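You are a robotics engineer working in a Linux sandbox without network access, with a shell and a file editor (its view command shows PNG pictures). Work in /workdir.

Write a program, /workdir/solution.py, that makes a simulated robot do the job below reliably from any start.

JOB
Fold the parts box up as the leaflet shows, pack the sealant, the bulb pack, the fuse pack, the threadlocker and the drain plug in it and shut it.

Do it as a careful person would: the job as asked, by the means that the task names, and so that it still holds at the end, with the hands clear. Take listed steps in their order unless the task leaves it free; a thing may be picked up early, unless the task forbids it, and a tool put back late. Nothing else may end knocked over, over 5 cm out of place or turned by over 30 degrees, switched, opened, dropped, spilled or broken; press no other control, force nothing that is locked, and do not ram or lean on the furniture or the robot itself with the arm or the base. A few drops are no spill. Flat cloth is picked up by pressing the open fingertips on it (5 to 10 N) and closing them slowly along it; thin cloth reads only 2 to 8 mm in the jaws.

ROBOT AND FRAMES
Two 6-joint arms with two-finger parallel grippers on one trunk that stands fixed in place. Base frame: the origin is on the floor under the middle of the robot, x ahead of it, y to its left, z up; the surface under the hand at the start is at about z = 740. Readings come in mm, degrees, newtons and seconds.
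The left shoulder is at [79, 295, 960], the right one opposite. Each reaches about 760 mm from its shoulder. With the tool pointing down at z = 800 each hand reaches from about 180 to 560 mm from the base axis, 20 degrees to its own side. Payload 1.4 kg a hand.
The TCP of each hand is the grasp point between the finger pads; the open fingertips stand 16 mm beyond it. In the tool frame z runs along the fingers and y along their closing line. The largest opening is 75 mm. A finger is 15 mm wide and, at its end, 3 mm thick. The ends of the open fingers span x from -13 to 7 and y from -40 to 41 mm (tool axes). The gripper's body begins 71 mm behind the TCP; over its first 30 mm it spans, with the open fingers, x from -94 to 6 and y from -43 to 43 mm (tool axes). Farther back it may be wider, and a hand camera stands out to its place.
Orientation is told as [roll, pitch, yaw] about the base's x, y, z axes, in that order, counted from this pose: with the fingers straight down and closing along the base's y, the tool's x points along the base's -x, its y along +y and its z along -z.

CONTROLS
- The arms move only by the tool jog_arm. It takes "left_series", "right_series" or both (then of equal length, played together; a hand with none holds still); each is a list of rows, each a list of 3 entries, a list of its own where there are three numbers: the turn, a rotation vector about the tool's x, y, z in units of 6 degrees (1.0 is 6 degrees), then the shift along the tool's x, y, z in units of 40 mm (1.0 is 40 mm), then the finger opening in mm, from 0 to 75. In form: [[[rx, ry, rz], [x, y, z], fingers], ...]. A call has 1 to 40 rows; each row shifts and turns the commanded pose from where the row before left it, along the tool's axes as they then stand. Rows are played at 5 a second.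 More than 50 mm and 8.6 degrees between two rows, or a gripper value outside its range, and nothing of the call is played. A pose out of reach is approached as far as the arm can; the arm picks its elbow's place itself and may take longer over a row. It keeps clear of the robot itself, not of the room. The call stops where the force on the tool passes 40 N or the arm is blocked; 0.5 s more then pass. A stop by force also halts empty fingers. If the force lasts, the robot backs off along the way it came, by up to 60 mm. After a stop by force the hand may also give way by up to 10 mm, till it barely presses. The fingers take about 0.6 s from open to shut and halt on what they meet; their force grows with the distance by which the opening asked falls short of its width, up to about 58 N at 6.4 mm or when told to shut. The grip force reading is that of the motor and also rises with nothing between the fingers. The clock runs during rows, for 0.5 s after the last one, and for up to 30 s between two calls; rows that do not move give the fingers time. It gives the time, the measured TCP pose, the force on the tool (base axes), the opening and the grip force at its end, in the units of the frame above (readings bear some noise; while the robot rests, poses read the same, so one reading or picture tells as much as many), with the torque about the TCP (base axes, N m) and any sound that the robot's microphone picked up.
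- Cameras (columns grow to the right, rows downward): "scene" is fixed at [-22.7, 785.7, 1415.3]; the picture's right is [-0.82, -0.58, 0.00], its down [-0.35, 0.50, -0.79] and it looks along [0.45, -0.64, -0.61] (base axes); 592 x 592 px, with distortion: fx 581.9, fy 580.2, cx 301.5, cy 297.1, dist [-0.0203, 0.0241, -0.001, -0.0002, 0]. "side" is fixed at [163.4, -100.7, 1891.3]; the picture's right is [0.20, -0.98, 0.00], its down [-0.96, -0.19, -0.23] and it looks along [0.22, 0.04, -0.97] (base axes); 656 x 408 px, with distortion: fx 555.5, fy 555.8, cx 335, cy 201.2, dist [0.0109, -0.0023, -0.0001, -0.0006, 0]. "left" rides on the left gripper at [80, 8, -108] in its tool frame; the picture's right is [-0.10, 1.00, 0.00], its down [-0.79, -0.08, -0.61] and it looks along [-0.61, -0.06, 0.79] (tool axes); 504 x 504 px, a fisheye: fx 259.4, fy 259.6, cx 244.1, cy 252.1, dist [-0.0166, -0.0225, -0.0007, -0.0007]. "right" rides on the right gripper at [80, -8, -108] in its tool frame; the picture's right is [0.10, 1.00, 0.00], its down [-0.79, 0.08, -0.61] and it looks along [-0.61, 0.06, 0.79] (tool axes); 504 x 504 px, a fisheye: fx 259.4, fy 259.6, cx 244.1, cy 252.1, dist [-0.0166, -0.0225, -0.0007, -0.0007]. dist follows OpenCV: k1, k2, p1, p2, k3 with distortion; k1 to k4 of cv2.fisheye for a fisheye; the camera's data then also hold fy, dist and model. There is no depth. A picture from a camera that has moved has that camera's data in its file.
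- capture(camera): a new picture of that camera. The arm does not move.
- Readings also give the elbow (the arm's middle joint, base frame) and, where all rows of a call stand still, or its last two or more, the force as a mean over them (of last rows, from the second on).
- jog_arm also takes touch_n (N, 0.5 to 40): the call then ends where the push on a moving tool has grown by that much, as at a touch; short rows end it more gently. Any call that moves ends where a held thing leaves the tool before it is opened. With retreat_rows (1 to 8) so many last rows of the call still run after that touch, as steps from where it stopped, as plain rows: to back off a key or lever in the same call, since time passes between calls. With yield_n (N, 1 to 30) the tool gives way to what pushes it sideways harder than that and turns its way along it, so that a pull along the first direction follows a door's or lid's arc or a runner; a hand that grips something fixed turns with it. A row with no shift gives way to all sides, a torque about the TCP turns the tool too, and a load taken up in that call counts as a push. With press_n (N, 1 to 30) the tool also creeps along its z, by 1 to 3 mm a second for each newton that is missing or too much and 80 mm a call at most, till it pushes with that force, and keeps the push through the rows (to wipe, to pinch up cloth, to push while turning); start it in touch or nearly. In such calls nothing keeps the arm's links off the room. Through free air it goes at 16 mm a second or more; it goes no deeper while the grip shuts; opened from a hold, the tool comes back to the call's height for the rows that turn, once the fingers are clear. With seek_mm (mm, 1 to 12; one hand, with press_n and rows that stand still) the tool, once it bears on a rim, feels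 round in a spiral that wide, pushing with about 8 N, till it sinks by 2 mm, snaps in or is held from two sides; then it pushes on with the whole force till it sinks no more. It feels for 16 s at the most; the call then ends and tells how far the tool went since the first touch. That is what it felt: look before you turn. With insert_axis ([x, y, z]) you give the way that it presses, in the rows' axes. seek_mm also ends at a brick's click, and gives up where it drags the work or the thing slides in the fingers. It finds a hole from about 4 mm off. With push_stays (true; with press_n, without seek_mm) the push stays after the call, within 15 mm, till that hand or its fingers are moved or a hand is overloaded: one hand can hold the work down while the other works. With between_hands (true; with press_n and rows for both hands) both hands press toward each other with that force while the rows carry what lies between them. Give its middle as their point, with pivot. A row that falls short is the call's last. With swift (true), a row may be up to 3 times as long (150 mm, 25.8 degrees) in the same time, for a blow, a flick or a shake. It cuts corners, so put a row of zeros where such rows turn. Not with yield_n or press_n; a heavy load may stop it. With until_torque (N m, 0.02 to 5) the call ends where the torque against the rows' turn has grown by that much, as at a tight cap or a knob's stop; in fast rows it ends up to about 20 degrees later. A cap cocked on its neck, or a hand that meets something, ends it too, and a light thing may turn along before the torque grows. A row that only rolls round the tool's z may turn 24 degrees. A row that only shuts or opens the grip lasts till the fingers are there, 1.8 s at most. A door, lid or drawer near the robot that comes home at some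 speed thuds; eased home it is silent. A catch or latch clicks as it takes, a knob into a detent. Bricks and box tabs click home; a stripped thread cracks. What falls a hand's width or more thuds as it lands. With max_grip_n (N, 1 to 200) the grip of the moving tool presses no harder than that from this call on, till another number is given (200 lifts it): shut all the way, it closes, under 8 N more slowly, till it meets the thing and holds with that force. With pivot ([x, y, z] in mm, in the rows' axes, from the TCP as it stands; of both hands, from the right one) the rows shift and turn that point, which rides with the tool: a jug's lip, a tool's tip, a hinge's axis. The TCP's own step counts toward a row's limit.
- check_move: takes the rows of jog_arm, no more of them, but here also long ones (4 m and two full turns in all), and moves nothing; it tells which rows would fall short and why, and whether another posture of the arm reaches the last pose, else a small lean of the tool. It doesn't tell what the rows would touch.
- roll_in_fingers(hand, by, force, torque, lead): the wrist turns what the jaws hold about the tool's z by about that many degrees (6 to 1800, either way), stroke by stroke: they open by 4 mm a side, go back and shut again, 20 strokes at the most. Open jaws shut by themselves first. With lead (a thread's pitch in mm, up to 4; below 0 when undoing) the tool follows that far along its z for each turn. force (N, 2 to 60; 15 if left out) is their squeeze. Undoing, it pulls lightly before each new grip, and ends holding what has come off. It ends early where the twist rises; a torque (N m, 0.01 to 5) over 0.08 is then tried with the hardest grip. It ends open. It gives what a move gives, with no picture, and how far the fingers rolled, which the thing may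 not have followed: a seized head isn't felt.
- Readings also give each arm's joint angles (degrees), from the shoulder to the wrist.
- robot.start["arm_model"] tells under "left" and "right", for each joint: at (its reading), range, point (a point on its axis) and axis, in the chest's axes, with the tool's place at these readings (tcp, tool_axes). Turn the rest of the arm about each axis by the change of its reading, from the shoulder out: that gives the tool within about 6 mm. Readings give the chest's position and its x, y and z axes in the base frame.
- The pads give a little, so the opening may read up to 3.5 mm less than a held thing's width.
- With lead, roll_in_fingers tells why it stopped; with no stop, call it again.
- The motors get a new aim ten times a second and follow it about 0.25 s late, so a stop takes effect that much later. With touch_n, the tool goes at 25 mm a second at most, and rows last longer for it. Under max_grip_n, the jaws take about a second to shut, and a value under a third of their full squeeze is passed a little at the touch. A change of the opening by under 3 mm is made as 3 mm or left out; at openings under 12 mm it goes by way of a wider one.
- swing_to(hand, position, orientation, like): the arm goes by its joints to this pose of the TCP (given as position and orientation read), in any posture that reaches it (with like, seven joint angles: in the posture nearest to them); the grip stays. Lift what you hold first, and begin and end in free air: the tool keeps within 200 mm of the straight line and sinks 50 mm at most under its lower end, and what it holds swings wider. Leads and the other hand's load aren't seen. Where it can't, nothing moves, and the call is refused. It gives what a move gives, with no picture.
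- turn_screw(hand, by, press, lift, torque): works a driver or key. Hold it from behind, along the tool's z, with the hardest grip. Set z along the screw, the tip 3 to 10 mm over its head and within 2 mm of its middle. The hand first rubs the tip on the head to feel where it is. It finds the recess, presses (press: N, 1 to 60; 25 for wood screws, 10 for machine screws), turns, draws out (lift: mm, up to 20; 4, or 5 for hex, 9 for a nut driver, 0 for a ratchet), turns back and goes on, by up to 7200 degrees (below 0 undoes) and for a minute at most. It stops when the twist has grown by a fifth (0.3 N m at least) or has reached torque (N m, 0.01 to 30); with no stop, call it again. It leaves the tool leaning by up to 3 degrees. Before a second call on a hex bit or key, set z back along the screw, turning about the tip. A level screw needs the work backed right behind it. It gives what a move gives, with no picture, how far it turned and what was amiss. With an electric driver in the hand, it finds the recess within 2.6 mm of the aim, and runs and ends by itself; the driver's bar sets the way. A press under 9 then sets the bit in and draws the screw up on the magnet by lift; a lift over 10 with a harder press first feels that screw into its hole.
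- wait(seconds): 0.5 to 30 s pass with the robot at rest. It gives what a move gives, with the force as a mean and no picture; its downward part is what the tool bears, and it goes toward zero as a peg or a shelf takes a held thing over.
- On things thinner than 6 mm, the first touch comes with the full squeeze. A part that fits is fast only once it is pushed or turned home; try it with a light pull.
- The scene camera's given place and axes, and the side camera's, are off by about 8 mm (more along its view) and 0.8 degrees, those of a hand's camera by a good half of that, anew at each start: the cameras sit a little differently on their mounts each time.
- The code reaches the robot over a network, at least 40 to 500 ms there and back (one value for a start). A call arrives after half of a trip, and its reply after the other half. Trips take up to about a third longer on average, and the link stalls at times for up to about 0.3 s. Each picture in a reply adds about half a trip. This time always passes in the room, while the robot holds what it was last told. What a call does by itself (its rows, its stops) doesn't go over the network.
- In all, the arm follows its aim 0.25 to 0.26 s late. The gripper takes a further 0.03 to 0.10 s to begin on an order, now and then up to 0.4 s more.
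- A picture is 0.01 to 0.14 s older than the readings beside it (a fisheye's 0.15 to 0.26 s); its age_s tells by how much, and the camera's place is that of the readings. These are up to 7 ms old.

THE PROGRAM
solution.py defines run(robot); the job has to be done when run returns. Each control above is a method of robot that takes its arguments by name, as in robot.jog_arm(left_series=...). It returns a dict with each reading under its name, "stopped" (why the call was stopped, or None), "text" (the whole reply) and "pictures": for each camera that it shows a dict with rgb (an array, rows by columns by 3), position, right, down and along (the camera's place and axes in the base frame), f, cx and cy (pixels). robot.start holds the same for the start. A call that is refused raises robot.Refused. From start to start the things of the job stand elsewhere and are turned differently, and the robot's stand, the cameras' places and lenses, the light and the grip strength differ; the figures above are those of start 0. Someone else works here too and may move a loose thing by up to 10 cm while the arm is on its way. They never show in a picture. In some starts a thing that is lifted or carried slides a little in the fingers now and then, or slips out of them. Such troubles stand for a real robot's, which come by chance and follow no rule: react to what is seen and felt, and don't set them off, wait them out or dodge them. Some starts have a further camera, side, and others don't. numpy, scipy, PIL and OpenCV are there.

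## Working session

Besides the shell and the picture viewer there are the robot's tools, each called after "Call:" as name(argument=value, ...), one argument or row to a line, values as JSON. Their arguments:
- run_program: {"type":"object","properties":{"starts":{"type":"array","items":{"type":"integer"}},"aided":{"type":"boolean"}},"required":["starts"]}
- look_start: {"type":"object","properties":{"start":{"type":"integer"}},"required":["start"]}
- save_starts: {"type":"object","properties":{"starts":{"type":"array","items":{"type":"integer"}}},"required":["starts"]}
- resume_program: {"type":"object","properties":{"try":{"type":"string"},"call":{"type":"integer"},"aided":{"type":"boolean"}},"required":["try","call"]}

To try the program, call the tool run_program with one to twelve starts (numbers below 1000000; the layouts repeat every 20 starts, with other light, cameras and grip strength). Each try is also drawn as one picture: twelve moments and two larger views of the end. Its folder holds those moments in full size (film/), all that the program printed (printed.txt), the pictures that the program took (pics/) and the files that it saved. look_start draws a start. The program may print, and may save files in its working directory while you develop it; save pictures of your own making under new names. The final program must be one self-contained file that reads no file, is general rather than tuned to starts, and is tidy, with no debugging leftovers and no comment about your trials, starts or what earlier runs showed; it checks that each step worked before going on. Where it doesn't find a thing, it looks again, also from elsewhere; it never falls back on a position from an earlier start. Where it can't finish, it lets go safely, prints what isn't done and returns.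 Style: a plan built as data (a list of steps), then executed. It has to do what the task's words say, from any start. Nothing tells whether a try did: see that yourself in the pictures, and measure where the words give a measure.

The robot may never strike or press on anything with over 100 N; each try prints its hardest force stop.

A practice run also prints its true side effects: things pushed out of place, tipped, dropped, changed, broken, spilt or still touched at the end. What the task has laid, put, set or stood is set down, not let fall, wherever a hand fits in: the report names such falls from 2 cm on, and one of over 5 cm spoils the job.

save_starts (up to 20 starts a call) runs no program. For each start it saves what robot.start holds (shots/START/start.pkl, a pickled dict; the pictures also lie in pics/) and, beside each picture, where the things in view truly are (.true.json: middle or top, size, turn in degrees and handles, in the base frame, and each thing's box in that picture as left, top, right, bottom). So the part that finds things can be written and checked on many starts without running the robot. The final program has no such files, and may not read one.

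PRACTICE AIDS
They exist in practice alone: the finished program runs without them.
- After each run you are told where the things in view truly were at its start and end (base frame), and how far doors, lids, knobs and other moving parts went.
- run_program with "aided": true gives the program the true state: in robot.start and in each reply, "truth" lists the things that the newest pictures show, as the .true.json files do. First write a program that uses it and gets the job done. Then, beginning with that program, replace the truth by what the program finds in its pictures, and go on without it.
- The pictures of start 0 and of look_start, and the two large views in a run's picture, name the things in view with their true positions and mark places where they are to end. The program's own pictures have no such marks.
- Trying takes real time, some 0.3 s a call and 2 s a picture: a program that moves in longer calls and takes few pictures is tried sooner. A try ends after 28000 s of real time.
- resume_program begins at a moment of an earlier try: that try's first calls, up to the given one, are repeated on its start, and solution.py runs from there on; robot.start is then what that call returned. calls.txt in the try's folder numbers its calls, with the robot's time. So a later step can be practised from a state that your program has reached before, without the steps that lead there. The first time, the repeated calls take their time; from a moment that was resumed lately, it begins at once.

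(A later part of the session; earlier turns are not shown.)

```bash
cd /workdir/dev && python step.py 085_start21 3 0 | cut -c1-150; python step.py 085_start21 3 1 | cut -c1-150; sed -n 125,160p ../runs/084_start21/calls.txt | awk '{printf "%s:%s%s ",$1,$2,substr($4,1,1)}'
```

```text
134 approach:1234 r 31 [ 92.5 -54.7  39. ] [161.9 -54.8  42.4] miss [0, -1, 1] F [-5, -2, 0] w 69.4 0.1   
135 cap r true [372, -30] 0 est [372.6 -31.3 740.3] {'IW': 23}
136 break_crease:1417 r 2 [ 92.8 -55.   15.1] [162.1 -55.   18.7] miss [0, -1, 3] F [0, 0, 2] w 69.4 0.1   
137 break_crease:1418 r 7 [ 91.4 -54.8  -2.5] [160.3 -53.8  -6.4] miss [-1, 0, -6] F [-5, -2, 25] w 69.1 0.0   
138 break_crease:1419 r 5 [ 89.9 -53.4  -4.4] [152.2 -52.4  -7.6] miss [-1, 1, -8] F [5, 2, 23] w 62.4 10.7   
139 break_crease:1420 r 15 [ 85.2 -49.4  -7.5] [103.2 -49.    6.3] miss [-20, 5, -23] F [5, 2, 20] w 22.7 0.1   
140 break_crease:1421 r 15 [ 89.4 -55.   50.8] [148.9 -54.9  86.6] miss [-2, -1, -3] F [0, 0, -2] w 69.4 0.1   
141 cap r true [370, -30] -1 est [371.1 -31.5 740.5] {'FS': 12, 'IW': 23}
142 measure:1222 r 17 [ -7.3 -19.  160.4] [  6.  -23.6 160.3] miss [-1, -1, 0] F [0, 0, -2] w 14.0 0.1   
143 cap r true [370, -30] -1 est [369.5 -27.6 740.6] {'FS': 12, 'IW': 23}
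144 approach:1234 r 12 [ 93.  -55.4  40.2] [162.  -55.4  43.5] miss [0, -1, 2] F [-5, -2, 0] w 69.1 0.0   
145 cap r true [370, -30] -1 est [371.1 -31.2 740.1] {'FS': 12, 'IW': 23}
146 approach:1239 r 1 [ 92.9 -54.8  39.5] [161.9 -54.8  42.8] miss [0, -1, 1] F [2, 1, 1] w 69.1 0.1   
147 break_crease:1417 r 2 [ 90.3 -57.4  12.5] [159.3 -57.4  15.3] miss [-2, -3, 0] F [3, 2, 1] w 69.1 0.1   
148 break_crease:1418 r 7 [ 91.4 -55.9  -3.1] [160.2 -55.   -6.7] miss [-1, -1, -6] F [-5, -1, 25] w 68.9 0.1   
149 break_crease:1419 r 5 [ 90.3 -54.5  -4.5] [151.  -53.6  -7.7] miss [-2, 0, -8] F [5, 1, 24] w 60.8 12.8   
150 break_crease:1420 r 15 [ 83.6 -49.8  -9.3] [120.9 -50.3  20.7] miss [-11, 4, -17] F [6, 1, 22] w 47.8 10.5   
151 break_crease:1421 r 15 [ 88.7 -55.1  50.5] [148.4 -55.   86.9] miss [-3, -1, -3] F [-1, 0, -2] w 69.9 0.1   
152 cap r true [368, -30] -1 est [369.3 -31.5 740.5] {'FS': 24, 'IW': 23}
125:272.4j 126:273.3j 127:274.2j 128:275.1j 129:276.0j 130:277.5j 131:279.2j 132:279.4c 133:287.7j 134:291.3j 135:292.6j 136:294.1j 137:300.7j 138:302.4j 139:302.6c 140:308.9j 141:315.2j 142:315.3c 143:316.8j 144:318.9j 145:320.6j 146:325.4j 147:329.3j 148:329.5c 149:337.4j 150:337.6c 151:339.0j 152:341.1j 153:342.8j 154:346.5j 155:347.9j 156:349.2j 157:350.5j 158:352.4j 159:358.3j 160:358.4c 
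```

```bash
cd /workdir/dev && K=0 python cracks.py IW,FWi 083_start1[46] 083_start2 085 | cut -c1-150; grep -n "^CARD" ../src/p2_box.py; python -c "
from lib import *
print({n:PANELS[n].length for n in ('far side','far wing','flap','inner wall')})"
cat > ../solution.py <<'E'
import sys; sys.path.insert(0,'/workdir/dev')
from ck1 import *
def run(robot): dev_run(robot,resume=('085_start21',133),finish=False,plan=lambda job:probe(job,'far side','front',-60,90,15,27,0.14,17,15,stages=((3,6,9,12),(15,18,21,24),(27,30,33),(36,39),(42,45))))
E
```

```text
inner wall
083.14 -14.5   8.4 dz-2.3 w74 g 0 F -3 |-14.6   1.7 dz-2.3 w67 g15 F  3 | -6.8 -27.6 dz37.9 w48 g 4 F  9 -> 23
083.16 -11.2  11.2 dz-1.9 w73 g 0 F -4 |-11.0   3.2 dz-1.9 w65 g15 F  3 | -3.5 -25.2 dz36.8 w47 g12 F  9 -> 23
083.2  -14.1   8.6 dz-2.4 w74 g 0 F -3 |-15.0   0.7 dz-2.4 w67 g15 F  5 | -7.9 -28.3 dz37.4 w48 g 5 F 10 -> 21
085.20 -13.9   9.0 dz-1.9 w74 g 0 F -2 |-14.1   2.4 dz-2.1 w68 g11 F  4 | -5.2 -27.6 dz36.8 w46 g14 F  6 -> 24
085.21 -12.9  10.1 dz-2.4 w74 g 0 F -4 |-11.8   0.4 dz-2.2 w63 g13 F  2 | -5.3 -27.4 dz36.3 w46 g13 F  6 -> 23
far wing
083.14 -11.6   3.3 dz-4.0 w61 g 0 F -6 |-10.1  -4.8 dz-3.0 w51 g14 F  2 |-10.4 -25.0 dz26.8 w41 g16 F  8 -> 19
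083.16 -13.8   2.7 dz-4.8 w63 g 0 F -5 |-11.4  -5.5 dz-3.2 w52 g16 F  3 | -8.6 -23.6 dz26.8 w41 g16 F  7 -> 18
083.2  -11.0   4.2 dz-3.8 w61 g 0 F -5 |-11.1  -4.5 dz-2.9 w53 g14 F  5 |-16.7 -47.1 dz12.0 w20 g 0 F  5 -> 9
083.2  -13.2   2.7 dz-4.0 w62 g 0 F -5 |-12.7  -4.9 dz-3.2 w54 g15 F  5 |-12.7 -27.5 dz26.1 w41 g16 F  8 -> 24
085.20 -11.7   4.1 dz-4.2 w62 g 0 F -5 |-11.1  -4.3 dz-3.1 w53 g16 F  3 |-10.8 -25.4 dz26.7 w41 g16 F  7 -> 18
085.21 -13.5   2.6 dz-4.3 w62 g 0 F -5 |-12.6  -5.4 dz-3.3 w53 g13 F  5 |-13.2 -28.1 dz26.1 w40 g16 F  8 -> 18
5:CARD = 2.8
{'far side': 53.4, 'far wing': 45.9, 'flap': 44.8, 'inner wall': 50.9}
```

Call:
resume_program(
  try="085_start21",
  call=133,
  aided=true,
)

```text
start 21: the program ran to its end; ended at 333 s after 15 calls; force stops 0; side effects: none; picture: runs/086_start21/film.png
truly, at the start (base frame, mm): parts box middle [320.0, -111.0, 741.0], turned 9.0 degrees; sealant middle [536.0, -402.0, 751.0], turned 80.0 degrees; parts box inside top [320.0, -110.0, 743.0], turned 9.0 degrees; bulb pack middle [217.0, -377.0, 751.0], turned 62.0 degrees; fuse pack middle [498.0, -258.0, 749.0], turned -137.0 degrees; threadlocker middle [394.0, 454.0, 750.0], turned 131.0 degrees; drain plug middle [405.0, 257.0, 751.0], turned -119.0 degrees; parts box wall top middle [342.0, -248.0, 741.0], turned to -0.0 degrees (shut 90.0, open 0.0); parts box front wall middle [337.0, -218.0, 741.0], turned to -0.0 degrees (shut 90.0, open 0.0); parts box inner wall middle [347.0, -277.0, 741.0], turned to -0.0 degrees (shut 90.0, open 0.0); parts box left front ear middle [211.0, -238.0, 741.0], turned to -0.0 degrees (shut 90.0, open 0.0); parts box back wall middle [302.0, -5.0, 741.0], turned to -0.0 degrees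 (shut 90.0, open 0.0); parts box lid middle [286.0, 97.0, 741.0], turned to 0.0 degrees (shut 90.0, open 0.0); parts box left lid wing middle [169.0, 81.0, 741.0], turned to 0.0 degrees (shut 90.0, open 0.0); parts box left back ear middle [176.0, -26.0, 741.0], turned to 0.0 degrees (shut 90.0, open 0.0); parts box left side middle [193.0, -132.0, 741.0], turned to 0.0 degrees (shut 90.0, open 0.0)
truly, at the end (base frame, mm): parts box middle [368.0, -30.0, 742.0], turned -1.0 degrees; sealant middle [536.0, -402.0, 751.0], turned 80.0 degrees; parts box inside top [368.0, -28.0, 743.0], turned -1.0 degrees; bulb pack middle [322.0, -397.0, 751.0], turned -29.0 degrees; fuse pack middle [453.0, -381.0, 749.0], turned 179.0 degrees; threadlocker middle [428.0, 475.0, 750.0], turned 0.0 degrees; drain plug middle [355.0, 414.0, 751.0], turned -119.0 degrees; parts box right front ear middle [494.0, -140.0, 746.0], turned to 0.0 degrees (shut 90.0, open 0.0); parts box right side middle [496.0, -32.0, 746.0], turned to 9.5 degrees (shut 90.0, open 0.0); parts box front wall middle [366.0, -138.0, 742.0], turned to 0.3 degrees (shut 90.0, open 0.0); parts box wall top middle [366.0, -168.0, 742.0], turned to 1.9 degrees (shut 90.0, open 0.0); leaflet middle [663.0, -80.0, 873.0], turned -90.0 degrees; parts box inner wall middle [365.0, -195.0, 752.0], turned to 21.1 degrees (shut 90.0, open 0.0); parts box right back ear middle [498.0, 75.0, 746.0], turned to 0.6 degrees (shut 90.0, open 0.0); parts box back wall middle [370.0, 79.0, 742.0], turned to -0.0 degrees (shut 90.0, open 0.0); parts box lid flap middle [374.0, 280.0, 741.0], turned to -0.0 degrees (shut 90.0, open 0.0)
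truly, parts that move: parts box wall top turns from 90 (shut) to 0 (open) degrees: -0 at the start, -0 to 4.8 on the way, 1.9 at the end; parts box front wall turns from 90 (shut) to 0 (open) degrees: -0 at the start, -0.1 to 0.5 on the way, 0.3 at the end; parts box inner wall turns from 90 (shut) to 0 (open) degrees: -0 at the start, -0.1 to 50.7 on the way, 21.1 at the end; parts box left front ear turns from 90 (shut) to 0 (open) degrees: -0 at the start, -0 to -0 on the way, 0 at the end; parts box back wall turns from 90 (shut) to 0 (open) degrees: -0 at the start, -0 to 0.1 on the way, -0 at the end; parts box lid turns from 90 (shut) to 0 (open) degrees: 0 at the start, -0.1 to 0 on the way, -0.1 at the end; parts box left lid wing turns from 90 (shut) to 0 (open) degrees: 0 at the start, 0 to 0 on the way, 0 at the end; parts box left back ear turns from 90 (shut) to 0 (open) degrees: 0 at the start, 0 to 0 on the way, 0 at the end
down: in -15.9 z-2.9 out 3.8 z-6.9 w73.2 g0 F-5,25 -> 0.0 #138
shut: in -15.5 z-4.5 out -2.3 z-7.4 w66.7 g12 F4,23 -> 0.6 #140
12: in -21.2 z-4.4 out -9.9 z4.5 w65.3 g13 F6,23 -> 14.7 #142
24: in -12.6 z-5.1 out -26.2 z9.4 w42.4 g0 F4,20 -> 9.5 #144
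33: in -12.2 z-5.1 out -55.9 z-0.4 w10.8 g0 F4,18 -> 9.5 #146
end: in -18.2 z51.3 out -0.8 z76.2 w75.1 g0 F-0,-2 -> 9.5 #148
fails [] left None t 333
```

```bash
cd /workdir/dev && sed -i 's/dz{f\[s\[1\],2\]-f\[s\[0\],2\]:4.1f}/z{f[s[0],2]:4.1f} dz{f[s[1],2]-f[s[0],2]:4.1f}/' cracks.py && K=0 python cracks.py FS,NS 081 083 085 | cut -c1-135
```

```text
far side
081.12 -11.5   4.0 z-1.7 dz-4.4 w69 g 0 F -6 |-10.7  -5.6 z-3.2 dz-3.3 w59 g15 F  3 |-14.9 -30.7 z-8.2 dz31.1 w49 g16 F  8 -> 17
081.13 -14.3   1.1 z 2.1 dz-4.8 w69 g 0 F -7 |-13.3  -6.2 z-0.2 dz-3.1 w61 g14 F  3 |-11.0 -27.8 z-4.6 dz31.6 w48 g14 F  8 -> 18
081.18 -14.9   0.1 z 0.2 dz-4.8 w69 g 0 F -5 |-14.1  -3.7 z-1.4 dz-3.5 w64 g12 F -0 | -9.7 -38.7 z-2.5 dz20.7 w32 g 0 F  8 -> 15
081.7  -11.7   4.1 z-0.2 dz-4.5 w69 g 0 F -7 | -8.8  -5.9 z-2.2 dz-3.0 w56 g11 F  4 |-14.1 -29.6 z-6.9 dz31.1 w49 g11 F  7 -> 17
081.8  -11.8   3.5 z-1.2 dz-4.1 w69 g 0 F -5 |-12.8  -4.7 z-2.7 dz-3.5 w62 g14 F  0 |-12.6 -28.6 z-5.9 dz31.2 w49 g14 F  7 -> 17
081.9  -12.1   3.3 z 0.5 dz-4.2 w69 g 0 F -3 |-11.9  -5.4 z-1.1 dz-3.2 w60 g15 F  6 |-12.8 -29.2 z-5.2 dz31.3 w48 g16 F  8 -> 17
083.14 -12.8   2.7 z 0.3 dz-4.9 w69 g 0 F -5 |-11.9  -6.4 z-2.1 dz-3.3 w59 g14 F  5 |-12.2 -28.4 z-5.9 dz31.4 w49 g15 F  7 -> 18
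083.16 -12.5   3.0 z 1.0 dz-4.6 w69 g 0 F -4 | -9.2  -6.8 z-1.6 dz-3.1 w56 g15 F  5 |-11.0 -27.7 z-4.6 dz31.5 w48 g14 F  9 -> 17
083.18 -13.9   1.1 z 0.7 dz-4.7 w69 g 0 F -4 |-12.2  -5.6 z-1.4 dz-3.3 w60 g11 F  6 |-11.9 -47.7 z-2.6 dz14.2 w23 g 0 F  3 -> 15
083.19 -14.3   1.0 z 2.0 dz-4.9 w69 g 0 F -6 |-10.8  -6.6 z 0.3 dz-3.3 w58 g17 F  5 |-11.9 -27.9 z-5.4 dz31.8 w49 g11 F  9 -> 17
083.2  -11.0   4.0 z-2.2 dz-4.1 w69 g 0 F -6 | -9.9  -5.2 z-3.7 dz-2.9 w58 g15 F  6 |-14.4 -30.5 z-6.6 dz31.2 w49 g14 F  7 -> 17
083.4  -12.3   3.1 z 1.2 dz-4.4 w69 g 0 F -5 |-10.5  -5.4 z-0.7 dz-3.3 w59 g16 F  0 |-10.0 -26.7 z-3.8 dz31.6 w48 g12 F 10 -> 18
085.20 -14.2   1.3 z 1.3 dz-4.7 w69 g 0 F -5 |-11.6  -6.3 z-0.8 dz-3.3 w59 g12 F  1 |-10.4 -26.7 z-2.8 dz31.7 w49 g15 F  9 -> 17
085.21 -10.1   5.4 z-2.5 dz-3.9 w69 g 0 F -5 |-11.6  -2.7 z-4.4 dz-3.2 w62 g11 F  5 |-16.3 -51.7 z-7.5 dz13.9 w23 g 0 F  5 -> 12
085.21 -10.1   5.3 z-3.1 dz-3.6 w69 g 0 F -5 |-11.2  -3.9 z-4.5 dz-3.2 w61 g13 F  5 |-17.9 -34.0 z-9.3 dz30.0 w48 g10 F  6 -> 24
near side
081.12  -7.8   7.9 z 0.3 dz-2.4 w69 g 0 F -0 | -7.2  -0.4 z 0.7 dz-2.1 w60 g15 F  8 | -4.4 -19.8 z 0.5 dz31.2 w49 g16 F 10 -> 18
081.13  -5.5  10.4 z 1.0 dz-2.1 w69 g 0 F -1 | -3.3   0.9 z 1.6 dz-2.0 w58 g14 F  8 | -0.1 -15.7 z 2.3 dz31.0 w49 g15 F  9 -> 16
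081.18  -8.0   7.1 z 1.3 dz-4.5 w69 g 0 F  5 | -8.9  -2.4 z 1.1 dz-4.1 w60 g16 F  7 | -9.6 -51.7 z 1.8 dz 7.8 w14 g 0 F  4 -> 10
081.18  -6.9   8.6 z 1.2 dz-4.6 w69 g 0 F  4 | -7.4  -3.3 z 1.2 dz-4.4 w58 g11 F  8 | -4.5 -20.8 z 1.7 dz29.1 w47 g17 F 11 -> 24
081.7   -8.1   7.6 z 1.5 dz-2.1 w69 g 0 F -1 | -6.9   0.1 z 1.8 dz-2.0 w60 g11 F  8 | -5.5 -21.9 z 0.9 dz29.7 w47 g 0 F  9 -> 17
081.8   -7.7   7.4 z 1.3 dz-2.4 w69 g 0 F -1 | -5.8  -0.4 z 1.3 dz-1.9 w59 g14 F  6 | -3.7 -18.8 z 1.9 dz31.0 w49 g15 F 12 -> 16
081.9   -5.4  10.7 z 2.0 dz-1.9 w70 g 0 F -1 | -3.0   0.8 z 2.0 dz-1.8 w57 g14 F  9 | -2.4 -17.6 z 2.3 dz30.7 w49 g10 F  8 -> 16
083.14  -5.8   9.7 z 0.7 dz-2.1 w69 g 0 F -1 | -4.8   0.4 z 1.1 dz-2.0 w59 g15 F  8 | -2.7 -18.0 z 1.4 dz30.8 w49 g14 F 10 -> 17
083.16  -9.1   6.7 z 1.1 dz-2.7 w69 g 0 F  0 | -6.9   0.1 z 0.8 dz-2.2 w60 g14 F  4 | -2.2 -17.9 z 1.8 dz30.9 w49 g 7 F 10 -> 17
083.18  -7.5   7.6 z 1.2 dz-4.1 w69 g 0 F  4 | -8.5  -2.7 z 1.0 dz-3.5 w59 g16 F  9 | -3.9 -19.2 z 1.8 dz30.5 w49 g16 F  7 -> 15
083.19  -7.2   8.9 z 1.7 dz-1.9 w70 g 0 F -1 | -5.6   0.5 z 1.9 dz-1.8 w60 g15 F  7 | -5.7 -25.5 z 2.7 dz26.8 w43 g 0 F  3 -> 17
083.2  -10.2   5.2 z 0.3 dz-3.7 w69 g 0 F  6 |-11.1  -3.1 z 0.5 dz-4.2 w62 g16 F  9 | -7.5 -22.9 z 0.6 dz30.5 w49 g 7 F 10 -> 18
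083.4   -7.6   8.2 z 1.8 dz-2.3 w69 g 0 F -1 | -5.5   0.6 z 1.4 dz-2.1 w60 g13 F  8 |  8.0  -5.4 z11.8 dz31.8 w51 g 0 F  1 |  0.4 -11.9
085.20  -7.8   7.9 z 0.8 dz-2.0 w69 g 0 F -1 | -7.5  -0.4 z 1.3 dz-2.1 w60 g13 F  5 | -3.4 -18.3 z 1.8 dz31.6 w50 g 7 F  9 -> 17
085.21  -7.2   8.3 z 0.8 dz-2.2 w69 g 0 F  1 | -5.3  -0.5 z 0.7 dz-2.2 w58 g15 F  7 | -4.5 -28.6 z-0.1 dz22.6 w37 g 0 F  8 -> 13
```

```bash
cd /workdir/dev && cat ../src/p45_calib.py && cat sv1.py | cut -c1-220 && ./use.sh dev ",stop=4"
```

```text
# ---------------------------------------------------------------- where the hands truly are

Shot = namedtuple("Shot", "arm picture postures")
ERROR_SPREAD = vec(0.5, 0.35, 0.6, 2.2, 1.8, 2.8, 4, 4, 5, 0.3, 0.3, 0.3, 1.3, 1.3, 1.3)
SHOT_SPREAD = vec(0.8, 0.8, 0.8, 0.25, 0.25, 0.25)
# How far the box's six pose numbers may be off, and how many pixels away its edges are sought in each round.
ROUGH, FINE = ((25, 25, 20, 3, 3, 5), (40, 28, 18, 12, 8, 5, 3)), ((12, 12, 12, 2, 2, 2), (12, 8, 5, 3))


def view_of(shot):
    hand = shot.arm.pose_at(shot.postures[shot.arm][0] + shot.arm.offsets)
    balls = [arm.balls_at(read + arm.offsets, width) for arm, (read, width) in shot.postures.items()]
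    return View(shot.picture, hand @ shot.arm.camera, np.vstack([*balls, carried(shot.arm.load, hand)]))


def high_views(shots):
    return [view for view in map(view_of, shots) if view.eye[2] > TABLE + 270]


def sighting(shot, box, leeway, reaches):
    """Where a shot has the box, told in the camera's frame, and the weight to give that. None if it is unclear."""
    view = view_of(shot)
    fit = fit_box(box, view, {"pose": leeway}, reaches)
    if fit.found < 25 or fit.share < 0.7:
        return None
    lever = np.eye(6)
    lever[:3, 3:] = np.radians(np.cross(np.eye(3), fit.box.pose[:3, 3] - view.eye)).T
    scatter = fit.scatter + lever @ np.diag(SHOT_SPREAD ** 2) @ lever.T
    return shot, inverse(view.pose) @ fit.box.pose, np.linalg.inv(np.linalg.cholesky(scatter))


def find_blank(shots):
    """Roughly where the flat blank lies. Its two ends look much alike from afar, so the edges decide between them."""
    boxes = [search_box(Box(frame(None, (0, 0, TABLE))), high_views(shots), range(yaw - 90, yaw + 90, 4)) for yaw in (0, 180)]
    box = max(boxes, key=lambda box: sum(sighting(shot, box, *ROUGH) is not None for shot in shots))
    return Box(box.pose @ np.diag([np.sign(box.pose[0, 0]), 1, 1, 1]))


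def calibrate(arms, shots, box):
    """Finds the arms' errors and the box's place that make all shots agree. Gives the shots that do agree."""
    first = box.pose

    def misses(values):
        box.pose = small_move(vec(*values[:2], 0, 0, 0, values[2]), first[:3, 3]) @ first
        for arm, errors in zip(arms, np.split(values[3:], len(arms))):
            arm.set_errors(errors * ERROR_SPREAD)
        seen = [(shot.arm.pose_at(shot.postures[shot.arm][0] + shot.arm.offsets) @ shot.arm.camera @ pose, weight)
                for shot, pose, weight in sightings]
        return [weight @ vec(*(T - box.pose)[:3, 3], *turn_of(T[:3, :3] @ box.pose[:3, :3].T)) for T, weight in seen]

    values = np.concatenate([np.zeros(3)] + [arm.errors / ERROR_SPREAD for arm in arms])
    for care in (ROUGH, FINE):
        sightings = list(filter(None, (sighting(shot, box, *care) for shot in shots)))
        values = least_squares(lambda v: np.concatenate([v[:3] / 100, v[3:], *misses(v)]), values,
                               loss="soft_l1", f_scale=2, max_nfev=20).x
        left_over = misses(values)
    return [shot for (shot, _, _), miss in zip(sightings, left_over) if norm(miss) < 6]


"""sv1.py RUN : replays the survey offline"""
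from lg import *
def shots_of(run,count=20):
    L=load2(run);caps=[i for i in sorted(L) if L[i][0]=='capture'][:count]
    A=arms_of(L[caps[0]][1]);shots=[]
    for a in A.values(): a.set_errors(np.zeros(15))
    for i in caps:
        n,k,r=L[i];B=arms_of(k);a=A[k['camera']];p=dict(r['pictures'][a.name]);p['rgb']=cv2.imdecode(p['rgb'],1)
        post={A[h]:(B[h].read,B[h].width) for h in A};post[a]=(joints_for(a.side,camera_pose(p)@inverse(a.told_camera))[0],post[a][1])
        shots.append(Shot(a,p,post))
    T=Box(frame());
    for i in caps: truth_into(T,L[i][2].get('truth',[]))
    return A,shots,T
if __name__=='__main__':
    A,shots,T=shots_of(sys.argv[1])
    t=time.time();box=search_box(Box(frame(None,(0,0,TABLE))),high_views(shots),range(0,360,4));print(time.time()-t)
    print('true',T.pose[:2,3],heading(T.pose),'found',box.pose[:2,3],heading(box.pose))
    box.pose=box.pose@np.diag([np.sign(box.pose[0,0]),1,1,1])
    for s in shots:
        f=fit_box(box,view_of(s),{'pose':(25,25,20,3,3,5)},(40,28,18,12,8,5,3));print(s.arm.name[0],f.found,round(f.share,2),end='; ')
    ok=calibrate(list(A.values()),shots,box);print(len(ok),box.pose[:2,3],heading(box.pose))
    sheet([draw(view_of(s),box,320,str(i)) for i,s in enumerate(shots)],5)
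3 solution.py
```

Call:
run_program(
  starts=[21,21],
  aided=true,
)

```text
start 21: the program ran to its end; ended at 325 s after 144 calls; force stops 0; side effects: none; picture: runs/087_start21/film.png
truly, at the start (base frame, mm): parts box middle [320.0, -111.0, 741.0], turned 9.0 degrees; sealant middle [536.0, -402.0, 751.0], turned 80.0 degrees; parts box inside top [320.0, -110.0, 743.0], turned 9.0 degrees; bulb pack middle [217.0, -377.0, 751.0], turned 62.0 degrees; fuse pack middle [498.0, -258.0, 749.0], turned -137.0 degrees; threadlocker middle [394.0, 454.0, 750.0], turned 131.0 degrees; drain plug middle [405.0, 257.0, 751.0], turned -119.0 degrees; parts box wall top middle [342.0, -248.0, 741.0], turned to -0.0 degrees (shut 90.0, open 0.0); parts box front wall middle [337.0, -218.0, 741.0], turned to -0.0 degrees (shut 90.0, open 0.0); parts box inner wall middle [347.0, -277.0, 741.0], turned to -0.0 degrees (shut 90.0, open 0.0); parts box left front ear middle [211.0, -238.0, 741.0], turned to -0.0 degrees (shut 90.0, open 0.0); parts box back wall middle [302.0, -5.0, 741.0], turned to -0.0 degrees (shut 90.0, open 0.0); parts box lid middle [286.0, 97.0, 741.0], turned to 0.0 degrees (shut 90.0, open 0.0); parts box left lid wing middle [169.0, 81.0, 741.0], turned to 0.0 degrees (shut 90.0, open 0.0); parts box left back ear middle [176.0, -26.0, 741.0], turned to 0.0 degrees (shut 90.0, open 0.0); parts box left side middle [193.0, -132.0, 741.0], turned to 0.0 degrees (shut 90.0, open 0.0)
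truly, at the end (base frame, mm): parts box middle [367.0, -28.0, 742.0], turned -2.0 degrees; sealant middle [536.0, -402.0, 751.0], turned 80.0 degrees; parts box inside top [367.0, -26.0, 743.0], turned -2.0 degrees; bulb pack middle [319.0, -394.0, 751.0], turned -30.0 degrees; fuse pack middle [456.0, -383.0, 749.0], turned 180.0 degrees; threadlocker middle [429.0, 475.0, 750.0], turned 0.0 degrees; drain plug middle [355.0, 415.0, 751.0], turned -118.0 degrees; parts box lid flap middle [376.0, 282.0, 741.0], turned to -0.0 degrees (shut 90.0, open 0.0); parts box inner wall middle [363.0, -193.0, 752.0], turned to 21.4 degrees (shut 90.0, open 0.0); parts box lid middle [373.0, 184.0, 741.0], turned to 0.0 degrees (shut 90.0, open 0.0); parts box left lid wing middle [256.0, 190.0, 742.0], turned to 0.0 degrees (shut 90.0, open 0.0); parts box wall top middle [364.0, -166.0, 742.0], turned to 1.8 degrees (shut 90.0, open 0.0); parts box front wall middle [364.0, -136.0, 742.0], turned to 0.3 degrees (shut 90.0, open 0.0); parts box left front ear middle [237.0, -132.0, 742.0], turned to 0.0 degrees (shut 90.0, open 0.0); parts box right lid wing middle [491.0, 184.0, 742.0], turned to 0.0 degrees (shut 90.0, open 0.0); parts box right front ear middle [492.0, -139.0, 747.0], turned to 0.0 degrees (shut 90.0, open 0.0)
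truly, parts that move: parts box wall top turns from 90 (shut) to 0 (open) degrees: -0 at the start, -0 to 4.4 on the way, 1.8 at the end; parts box front wall turns from 90 (shut) to 0 (open) degrees: -0 at the start, -0.1 to 0.5 on the way, 0.3 at the end; parts box inner wall turns from 90 (shut) to 0 (open) degrees: -0 at the start, -0.1 to 50.7 on the way, 21.4 at the end; parts box left front ear turns from 90 (shut) to 0 (open) degrees: -0 at the start, -0 to -0 on the way, 0 at the end; parts box back wall turns from 90 (shut) to 0 (open) degrees: -0 at the start, -0 to 0.1 on the way, -0 at the end; parts box lid turns from 90 (shut) to 0 (open) degrees: 0 at the start, -0.1 to 0 on the way, 0 at the end; parts box left lid wing turns from 90 (shut) to 0 (open) degrees: 0 at the start, 0 to 0 on the way, 0 at the end; parts box left back ear turns from 90 (shut) to 0 (open) degrees: 0 at the start, 0 to 0 on the way, 0 at the end
fails [] left [] t 325
```

```bash
cd /workdir; wc -l src/*.py; cat src/p7_pack.py
```

```text
   212 src/p1_geometry.py
   113 src/p2_box.py
   440 src/p3_vision.py
    61 src/p45_calib.py
   185 src/p4_motion.py
   230 src/p5_bench.py
   447 src/p6_fold.py
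   260 src/p7_pack.py
   194 src/p8_plan.py
  2142 total
# ---------------------------------------------------------------- moving the things

# Each thing's place on the box's floor: x, y and the way its length points.
SLOTS = {"sealant": (-13, 54, 0), "bulb pack": (6, -21, 90), "fuse pack": (-49, -20, 0),
         "threadlocker": (55, 5, 90), "drain plug": (-46, 19, 90)}
WORK_ROOM = corners_of((-190, -310, 0), (190, 430, 0))  # what the hands need round the box, in its frame
PAD = vec(-1, 0, 8)
USUAL_PITCH = 18
Carry = namedtuple("Carry", "arm pitch roll pick place")


class Packer:
    """Picks the things up and sets them down, out of the way or in the box."""

    def __init__(self, bench, station):
        self.bench, self.box, self.things, self.station = bench, bench.box, bench.things, station

    def slot(self, name):
        x, y, yaw = SLOTS[name]
        return self.box.tool_pose(frame(rz(yaw), (x, y, CARD)))

    def in_box(self, pose):
        return self.box.locked and (abs(apply(inverse(self.box.pose), pose[:3, 3])[:2]) < (99, 78)).all()

    def above(self, pose):
        """How high a thing is lifted from there."""
        return 76 if self.in_box(pose) else 34

    def over(self, arm, hand, pose):
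        """The hand's pose for a last look at a thing before it goes down to it."""
        return shifted(hand, max(self.above(pose) + 15, TABLE + 125 - (hand @ arm.camera)[2, 3]) * Z)

    def opening(self, name, pose):
        return KINDS[name].width + (9 if self.in_box(pose) else 24)

    # ---- choosing how to hold a thing

    def grip(self, arm, name, pose, pitch, roll):
        """The hand's pose on a thing, from the side that leaves it the most room, and how much that is."""
        kind, opening, idle = KINDS[name], self.opening(name, pose), self.bench.hands.other(arm)
        parked = idle.balls_at(idle.joints(looking(idle, *PARKED)), 14)
        c, s = cos_sin(pitch)
        height = 3.5 + 8 * c + 7 * abs(s) + abs(cos_sin(roll)[1]) * opening / 2

        def ease(hand):
            least = min(self.bench.leeway(arm, each, opening) for each in (hand, self.over(arm, hand, pose)))
            if least < -20:
                return least
            balls = arm.balls_at(arm.reach(hand)[0], opening)
            gap = min(self.box.gap(balls[:HAND_BALL_COUNT]), self.bench.gap_to_things(balls[:HAND_BALL_COUNT], name))
            return min(least, gap + 6, gap_to_balls(balls, parked) - 25)

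        yaws = range(0, 360, 180 if kind.length > kind.width else 30)
        return max(((ease(hand), hand) for hand in (pose @ hand_pose(height * Z, yaw, pitch, roll, PAD) for yaw in yaws)),
                   key=lambda grip: grip[0])

    def picks(self, name):
        """All ways to pick a thing up: what each costs, the room it leaves, and the beginning of a carry."""
        picks = []
        for arm in self.bench.arms.values():
            for pitch in range(-30, 55, 6):
                for roll in (0, -8, 8):
                    ease, hand = self.grip(arm, name, self.things[name], pitch, roll)
                    cost = abs(pitch - USUAL_PITCH) / 12 + abs(roll) / 2 + (arm.side * hand[1, 3] < 0)
                    picks.append((cost, ease, Carry(arm, pitch, roll, hand, None)))
        return [pick for pick in picks if pick[1] > 0]

    def best_carry(self, name, picks, goal):
        """The best of the picks with which the thing can also be set down at the goal, or None."""
        best, chosen = -np.inf, None
        for cost, ease, carry in sorted(picks, key=lambda pick: pick[0]):
            if min(8, ease) - cost > best:
                there, hand = self.grip(carry.arm, name, goal, carry.pitch, carry.roll)
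                if there > 0 and min(8, ease, there) - cost > best:
                    best, chosen = min(8, ease, there) - cost, carry._replace(place=hand)
        return chosen

    def gap_to_work(self, name, pose):
        """How far a thing lies from where the blank is, will be slid and will be folded."""
        blank = apply(self.box.pose, RIM_POINT * 1.06)
        hull = cv2.convexHull(np.float32(np.vstack([blank, apply(self.station, WORK_ROOM)])[:, :2]))
        corners = apply(pose, corners_of(*thing_block(name, pose)[:2]))
        return min(-cv2.pointPolygonTest(hull, tuple(corner[:2]), True) for corner in corners)

    def balls_of(self, name, pose):
        low, high, _ = thing_block(name, pose)
        ends = [vec(max(0, high[0] - 11), y, 0) for y in (11 - high[1], high[1] - 11)]
        return carried(np.vstack([beads(end * (-1, 1, 1) + 11 * Z, end + 11 * Z, 5, 11) for end in ends]), pose)

    def parking_places(self, name):
        """Free places off the work, handy to pick from, the nearest first."""
        here = self.things[name][:3, 3]
        points = [vec(x, y * side, TABLE) for x in range(int(max(290, self.bench.table_edge + 65)), 570, 15)
                  for y in range(340, 506, 15) for side in (1, -1)]
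        for point in sorted(points, key=lambda point: norm(point - here)):
            arm = self.bench.arms["left" if point[1] > 0 else "right"]
            for yaw in (0, 25 * arm.side):
                pose = frame(rz(yaw), point)
                balls = self.balls_of(name, pose)
                if (self.gap_to_work(name, pose) > 8 and self.bench.gap_to_things(balls, name) > 26
                        and self.bench.gap_to_fixtures(balls) > 40 and self.grip(arm, name, pose, USUAL_PITCH, 0)[0] > 6):
                    yield pose

    # ---- doing it

    def look_for(self, arm, name):
        """Finds a thing again: from where the hand is, from higher up, and then from all round."""
        bench, here = self.bench, self.things[name][:3, 3]
        near = Grid(here[:2] - 150, here[:2] + 150, 2.5)
        views = [view_of(bench.shoot(arm))]
        if bench.spot(name, views, near):
            return
        bench.go_to(arm, np.clip(here[0] - 30, 300, 420), np.clip(here[1] * arm.side, 60, 460), 190, 0, 25, 0)
        views.append(view_of(bench.shoot(arm)))
        if not (bench.spot(name, views[1:], near) or bench.spot(name, high_views(bench.tour(SECOND_TOUR)), FAR_TABLE)):
            raise Trouble(f"the {name} is not to be seen")

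    def go_over(self, arm, name, hand):
        """Brings the hand over the thing and looks. Gives how the thing lies off the place where it was thought to be."""
        known = self.things[name]
        self.bench.go_to(self.bench.hands.other(arm), *PARKED)
        over = self.over(arm, hand, known)
        self.bench.travel(arm, Way(over, self.opening(name, known) + 12), still=2)
        self.look_for(arm, name)
        yaw = wrapped(heading(self.things[name]) - heading(known), 180) * (KINDS[name].length > KINDS[name].width)
        self.things[name] = frame(rz(yaw) @ known[:3, :3], self.things[name][:3, 3])
        if norm(over - arm.aim) > 1 or norm(self.things[name] - known) > 12 or abs(yaw) > 12:
            return None
        return self.things[name] @ inverse(known) @ hand

    def lower(self, arm, hand, opening=None):
        """Goes down to a pose in steps, or until the hand meets something. Gives how far above the pose it stays."""
        trim, height = 0, (arm.aim - hand)[2, 3]
        for z in np.linspace(min(60, height - 12), 0, 5):
            trim = self.bench.hands.track(arm, [Way(shifted(hand, z * Z), opening)], within=7, times=2, trim=trim)
            if (arm.pose - arm.aim)[2, 3] > 8 and z < 50:
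                break
        return (arm.pose - hand)[2, 3]

    @staticmethod
    def holds(arm, name):
        return -9 < arm.width - KINDS[name].width < 4

    def check_grip(self, arm, name):
        if not self.holds(arm, name):
            raise Trouble(f"the {name} is not rightly in the fingers")

    def carry(self, name, carry, goal):
        """Takes the thing to the goal. Tells whether it did: it may not have been where it was thought to be."""
        bench, arm = self.bench, carry.arm
        pick = self.go_over(arm, name, carry.pick)
        if pick is None:
            return False
        start = self.things[name]
        if self.lower(arm, pick, self.opening(name, start)) > 8:
            raise Trouble(f"the fingers do not get down beside the {name}")
        bench.move(arm, Way(pick, 0, trim=arm.lean), still=4, max_grip_n=10)
        self.check_grip(arm, name)
        slack = frame(None, (inverse(pick) @ arm.pose)[:3, 3] * (1, 0, 1))
        arm.load = carried(self.balls_of(name, self.things.pop(name)), inverse(pick))
        try:
            bench.move(arm, Way(shifted(pick, self.above(start) * Z)), step=10)
            self.set_down(arm, name, carry.place @ slack, goal)
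        except Trouble:
            if len(arm.load) and self.holds(arm, name):
                self.set_down(arm, name, pick @ slack, start)
            raise
        finally:
            where = arm.pose @ inverse(pick @ slack) @ start
            self.things[name] = frame(rz(heading(where)), (*where[:2, 3], TABLE + CARD * self.in_box(where)))
        return True

    def set_down(self, arm, name, hand, goal):
        """Sets down what the hand holds. Over the box it first looks where that lies."""
        bench, known = self.bench, self.box.pose
        bench.travel(arm, Way(shifted(hand, self.above(goal) * Z)), step=25, still=2)
        if self.in_box(goal):
            bench.measure(arm)
            hand = self.box.pose @ inverse(known) @ hand
            bench.travel(arm, Way(shifted(hand, self.above(goal) * Z)), step=25)
        self.check_grip(arm, name)
        if self.lower(arm, shifted(hand, -Z)) > 30:
            raise Trouble(f"the {name} does not go down to its place")
        self.check_grip(arm, name)
        arm.load = NO_BALLS
        bench.move(arm, Way(arm.aim, self.opening(name, goal), trim=arm.lean), still=2, max_grip_n=200)
        bench.move(arm, Way(shifted(hand, (self.above(goal) + 10) * Z)), step=15, still=2)

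    def hooks(self, name, yaws):
        """Ways to put the fingertips behind a thing. A hand that is spun onto its side reaches the farthest."""
        pose, kind = self.things[name], KINDS[name]
        leans = [(pitch, 0) for pitch in (18, 30, 40, 46, 0, -20)] + [(pitch, spin) for pitch in (48, 53, 57) for spin in (80, -80)]
        for yaw, (pitch, spin) in itertools.product(yaws, leans):
            opening = 4 if spin else kind.length / 3
            points = (pose[:3, 3] + rz(yaw) @ vec(far, 0, kind.height - 9) for far in itertools.count(10, 2))
            point = next(point for point in points if gap_to_block(
                beads(point - rz(yaw) @ Y * opening / 2, point + rz(yaw) @ Y * opening / 2, 3, 10), *thing_block(name, pose)) > 0)
            hand = hand_pose(point, yaw, pitch, at=HEEL)
            yield yaw, Way(about(point, hand[:3, 2], spin) @ hand, opening)

    def draw_nearer(self, name):
        """Draws a thing that can't be gripped where it lies over the table."""
        pose, bench = self.things[name], self.bench
        arm = bench.arms["left" if pose[1, 3] > 0 else "right"]
        handy = vec(420, 380 * arm.side, TABLE)

        def worth(hook, shift):
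            poses = (hook.pose, self.over(arm, hook.pose, pose), shifted(hook.pose, shift))
            balls = np.vstack([self.balls_of(name, shifted(pose, shift * share + 8 * Z)) for share in (0.25, 0.5, 0.75, 1)])
            room = min(0, bench.gap_to_things(balls, name) - 10, 3 * bench.gap_to_fixtures(balls) - 30, 6 * self.box.gap(balls) - 20)
            reach = min(6, *(bench.leeway(arm, each, hook.opening) for each in poses))
            return 20 * reach + 3 * room - norm(pose[:3, 3] + shift - handy)

        outward = math.degrees(math.atan2(*(pose[:3, 3] - handy)[1::-1]))
        hook, shift = max(((hook, rz(yaw + aside) @ X * -far) for yaw, hook in self.hooks(name, outward + vec(0, -20, 20, -40, 40))
                           for aside in (0, -15, 15) for far in (50, 100, 150)), key=lambda draw: worth(*draw))
        hand = self.go_over(arm, name, hook.pose)
        if hand is not None:
            bench.move(arm, Way(shifted(hand, 30 * Z), hook.opening), step=15, still=1)
            bench.move(arm, Way(hand), Way(hand, None, -1.5 * Z, HEEL), step=5)
            bench.move(arm, Way(shifted(hand, shift), None, unit(shift) - Z, HEEL), step=7)
            bench.move(arm, Way(self.over(arm, arm.aim, pose)), step=12, still=2)
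            self.things[name] = shifted(self.things[name], shift - 10 * unit(shift))
            self.look_for(arm, name)

    def set_aside(self, name, picks):
        """Brings a thing a step nearer to a handy place."""
        for _, place in zip(range(12 * bool(picks)), self.parking_places(name)):
            if carry := self.best_carry(name, picks, place):
                if self.carry(name, carry, place):
                    self.look_for(carry.arm, name)
                return
        self.draw_nearer(name)

    def in_the_way(self):
        return [name for name, pose in self.things.items() if not self.in_box(pose) and self.gap_to_work(name, pose) < 0]

    def make_room(self):
        """Sets aside what lies in the way of the folding."""
        for _ in range(12):
            options = [(name, self.picks(name)) for name in self.in_the_way()]
            if options:
                self.set_aside(*max(options, key=lambda option: len(option[1])))

    def pack(self, name):
        for _ in range(6):
            picks = self.picks(name)
            carry = self.best_carry(name, picks, self.slot(name))
            if carry:
                if self.carry(name, carry, self.slot(name)):
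                    return self.bench.measure(carry.arm)
            elif not self.in_box(self.things[name]):
                self.set_aside(name, picks)
            else:                                       # it has slipped in where no hand can take it again
                self.look_for(min(self.bench.arms.values(), key=lambda arm: abs(arm.pose[1, 3])), name)
                if self.in_box(self.things[name]):
                    return
        raise Trouble(f"the {name} does not come into the box")
```

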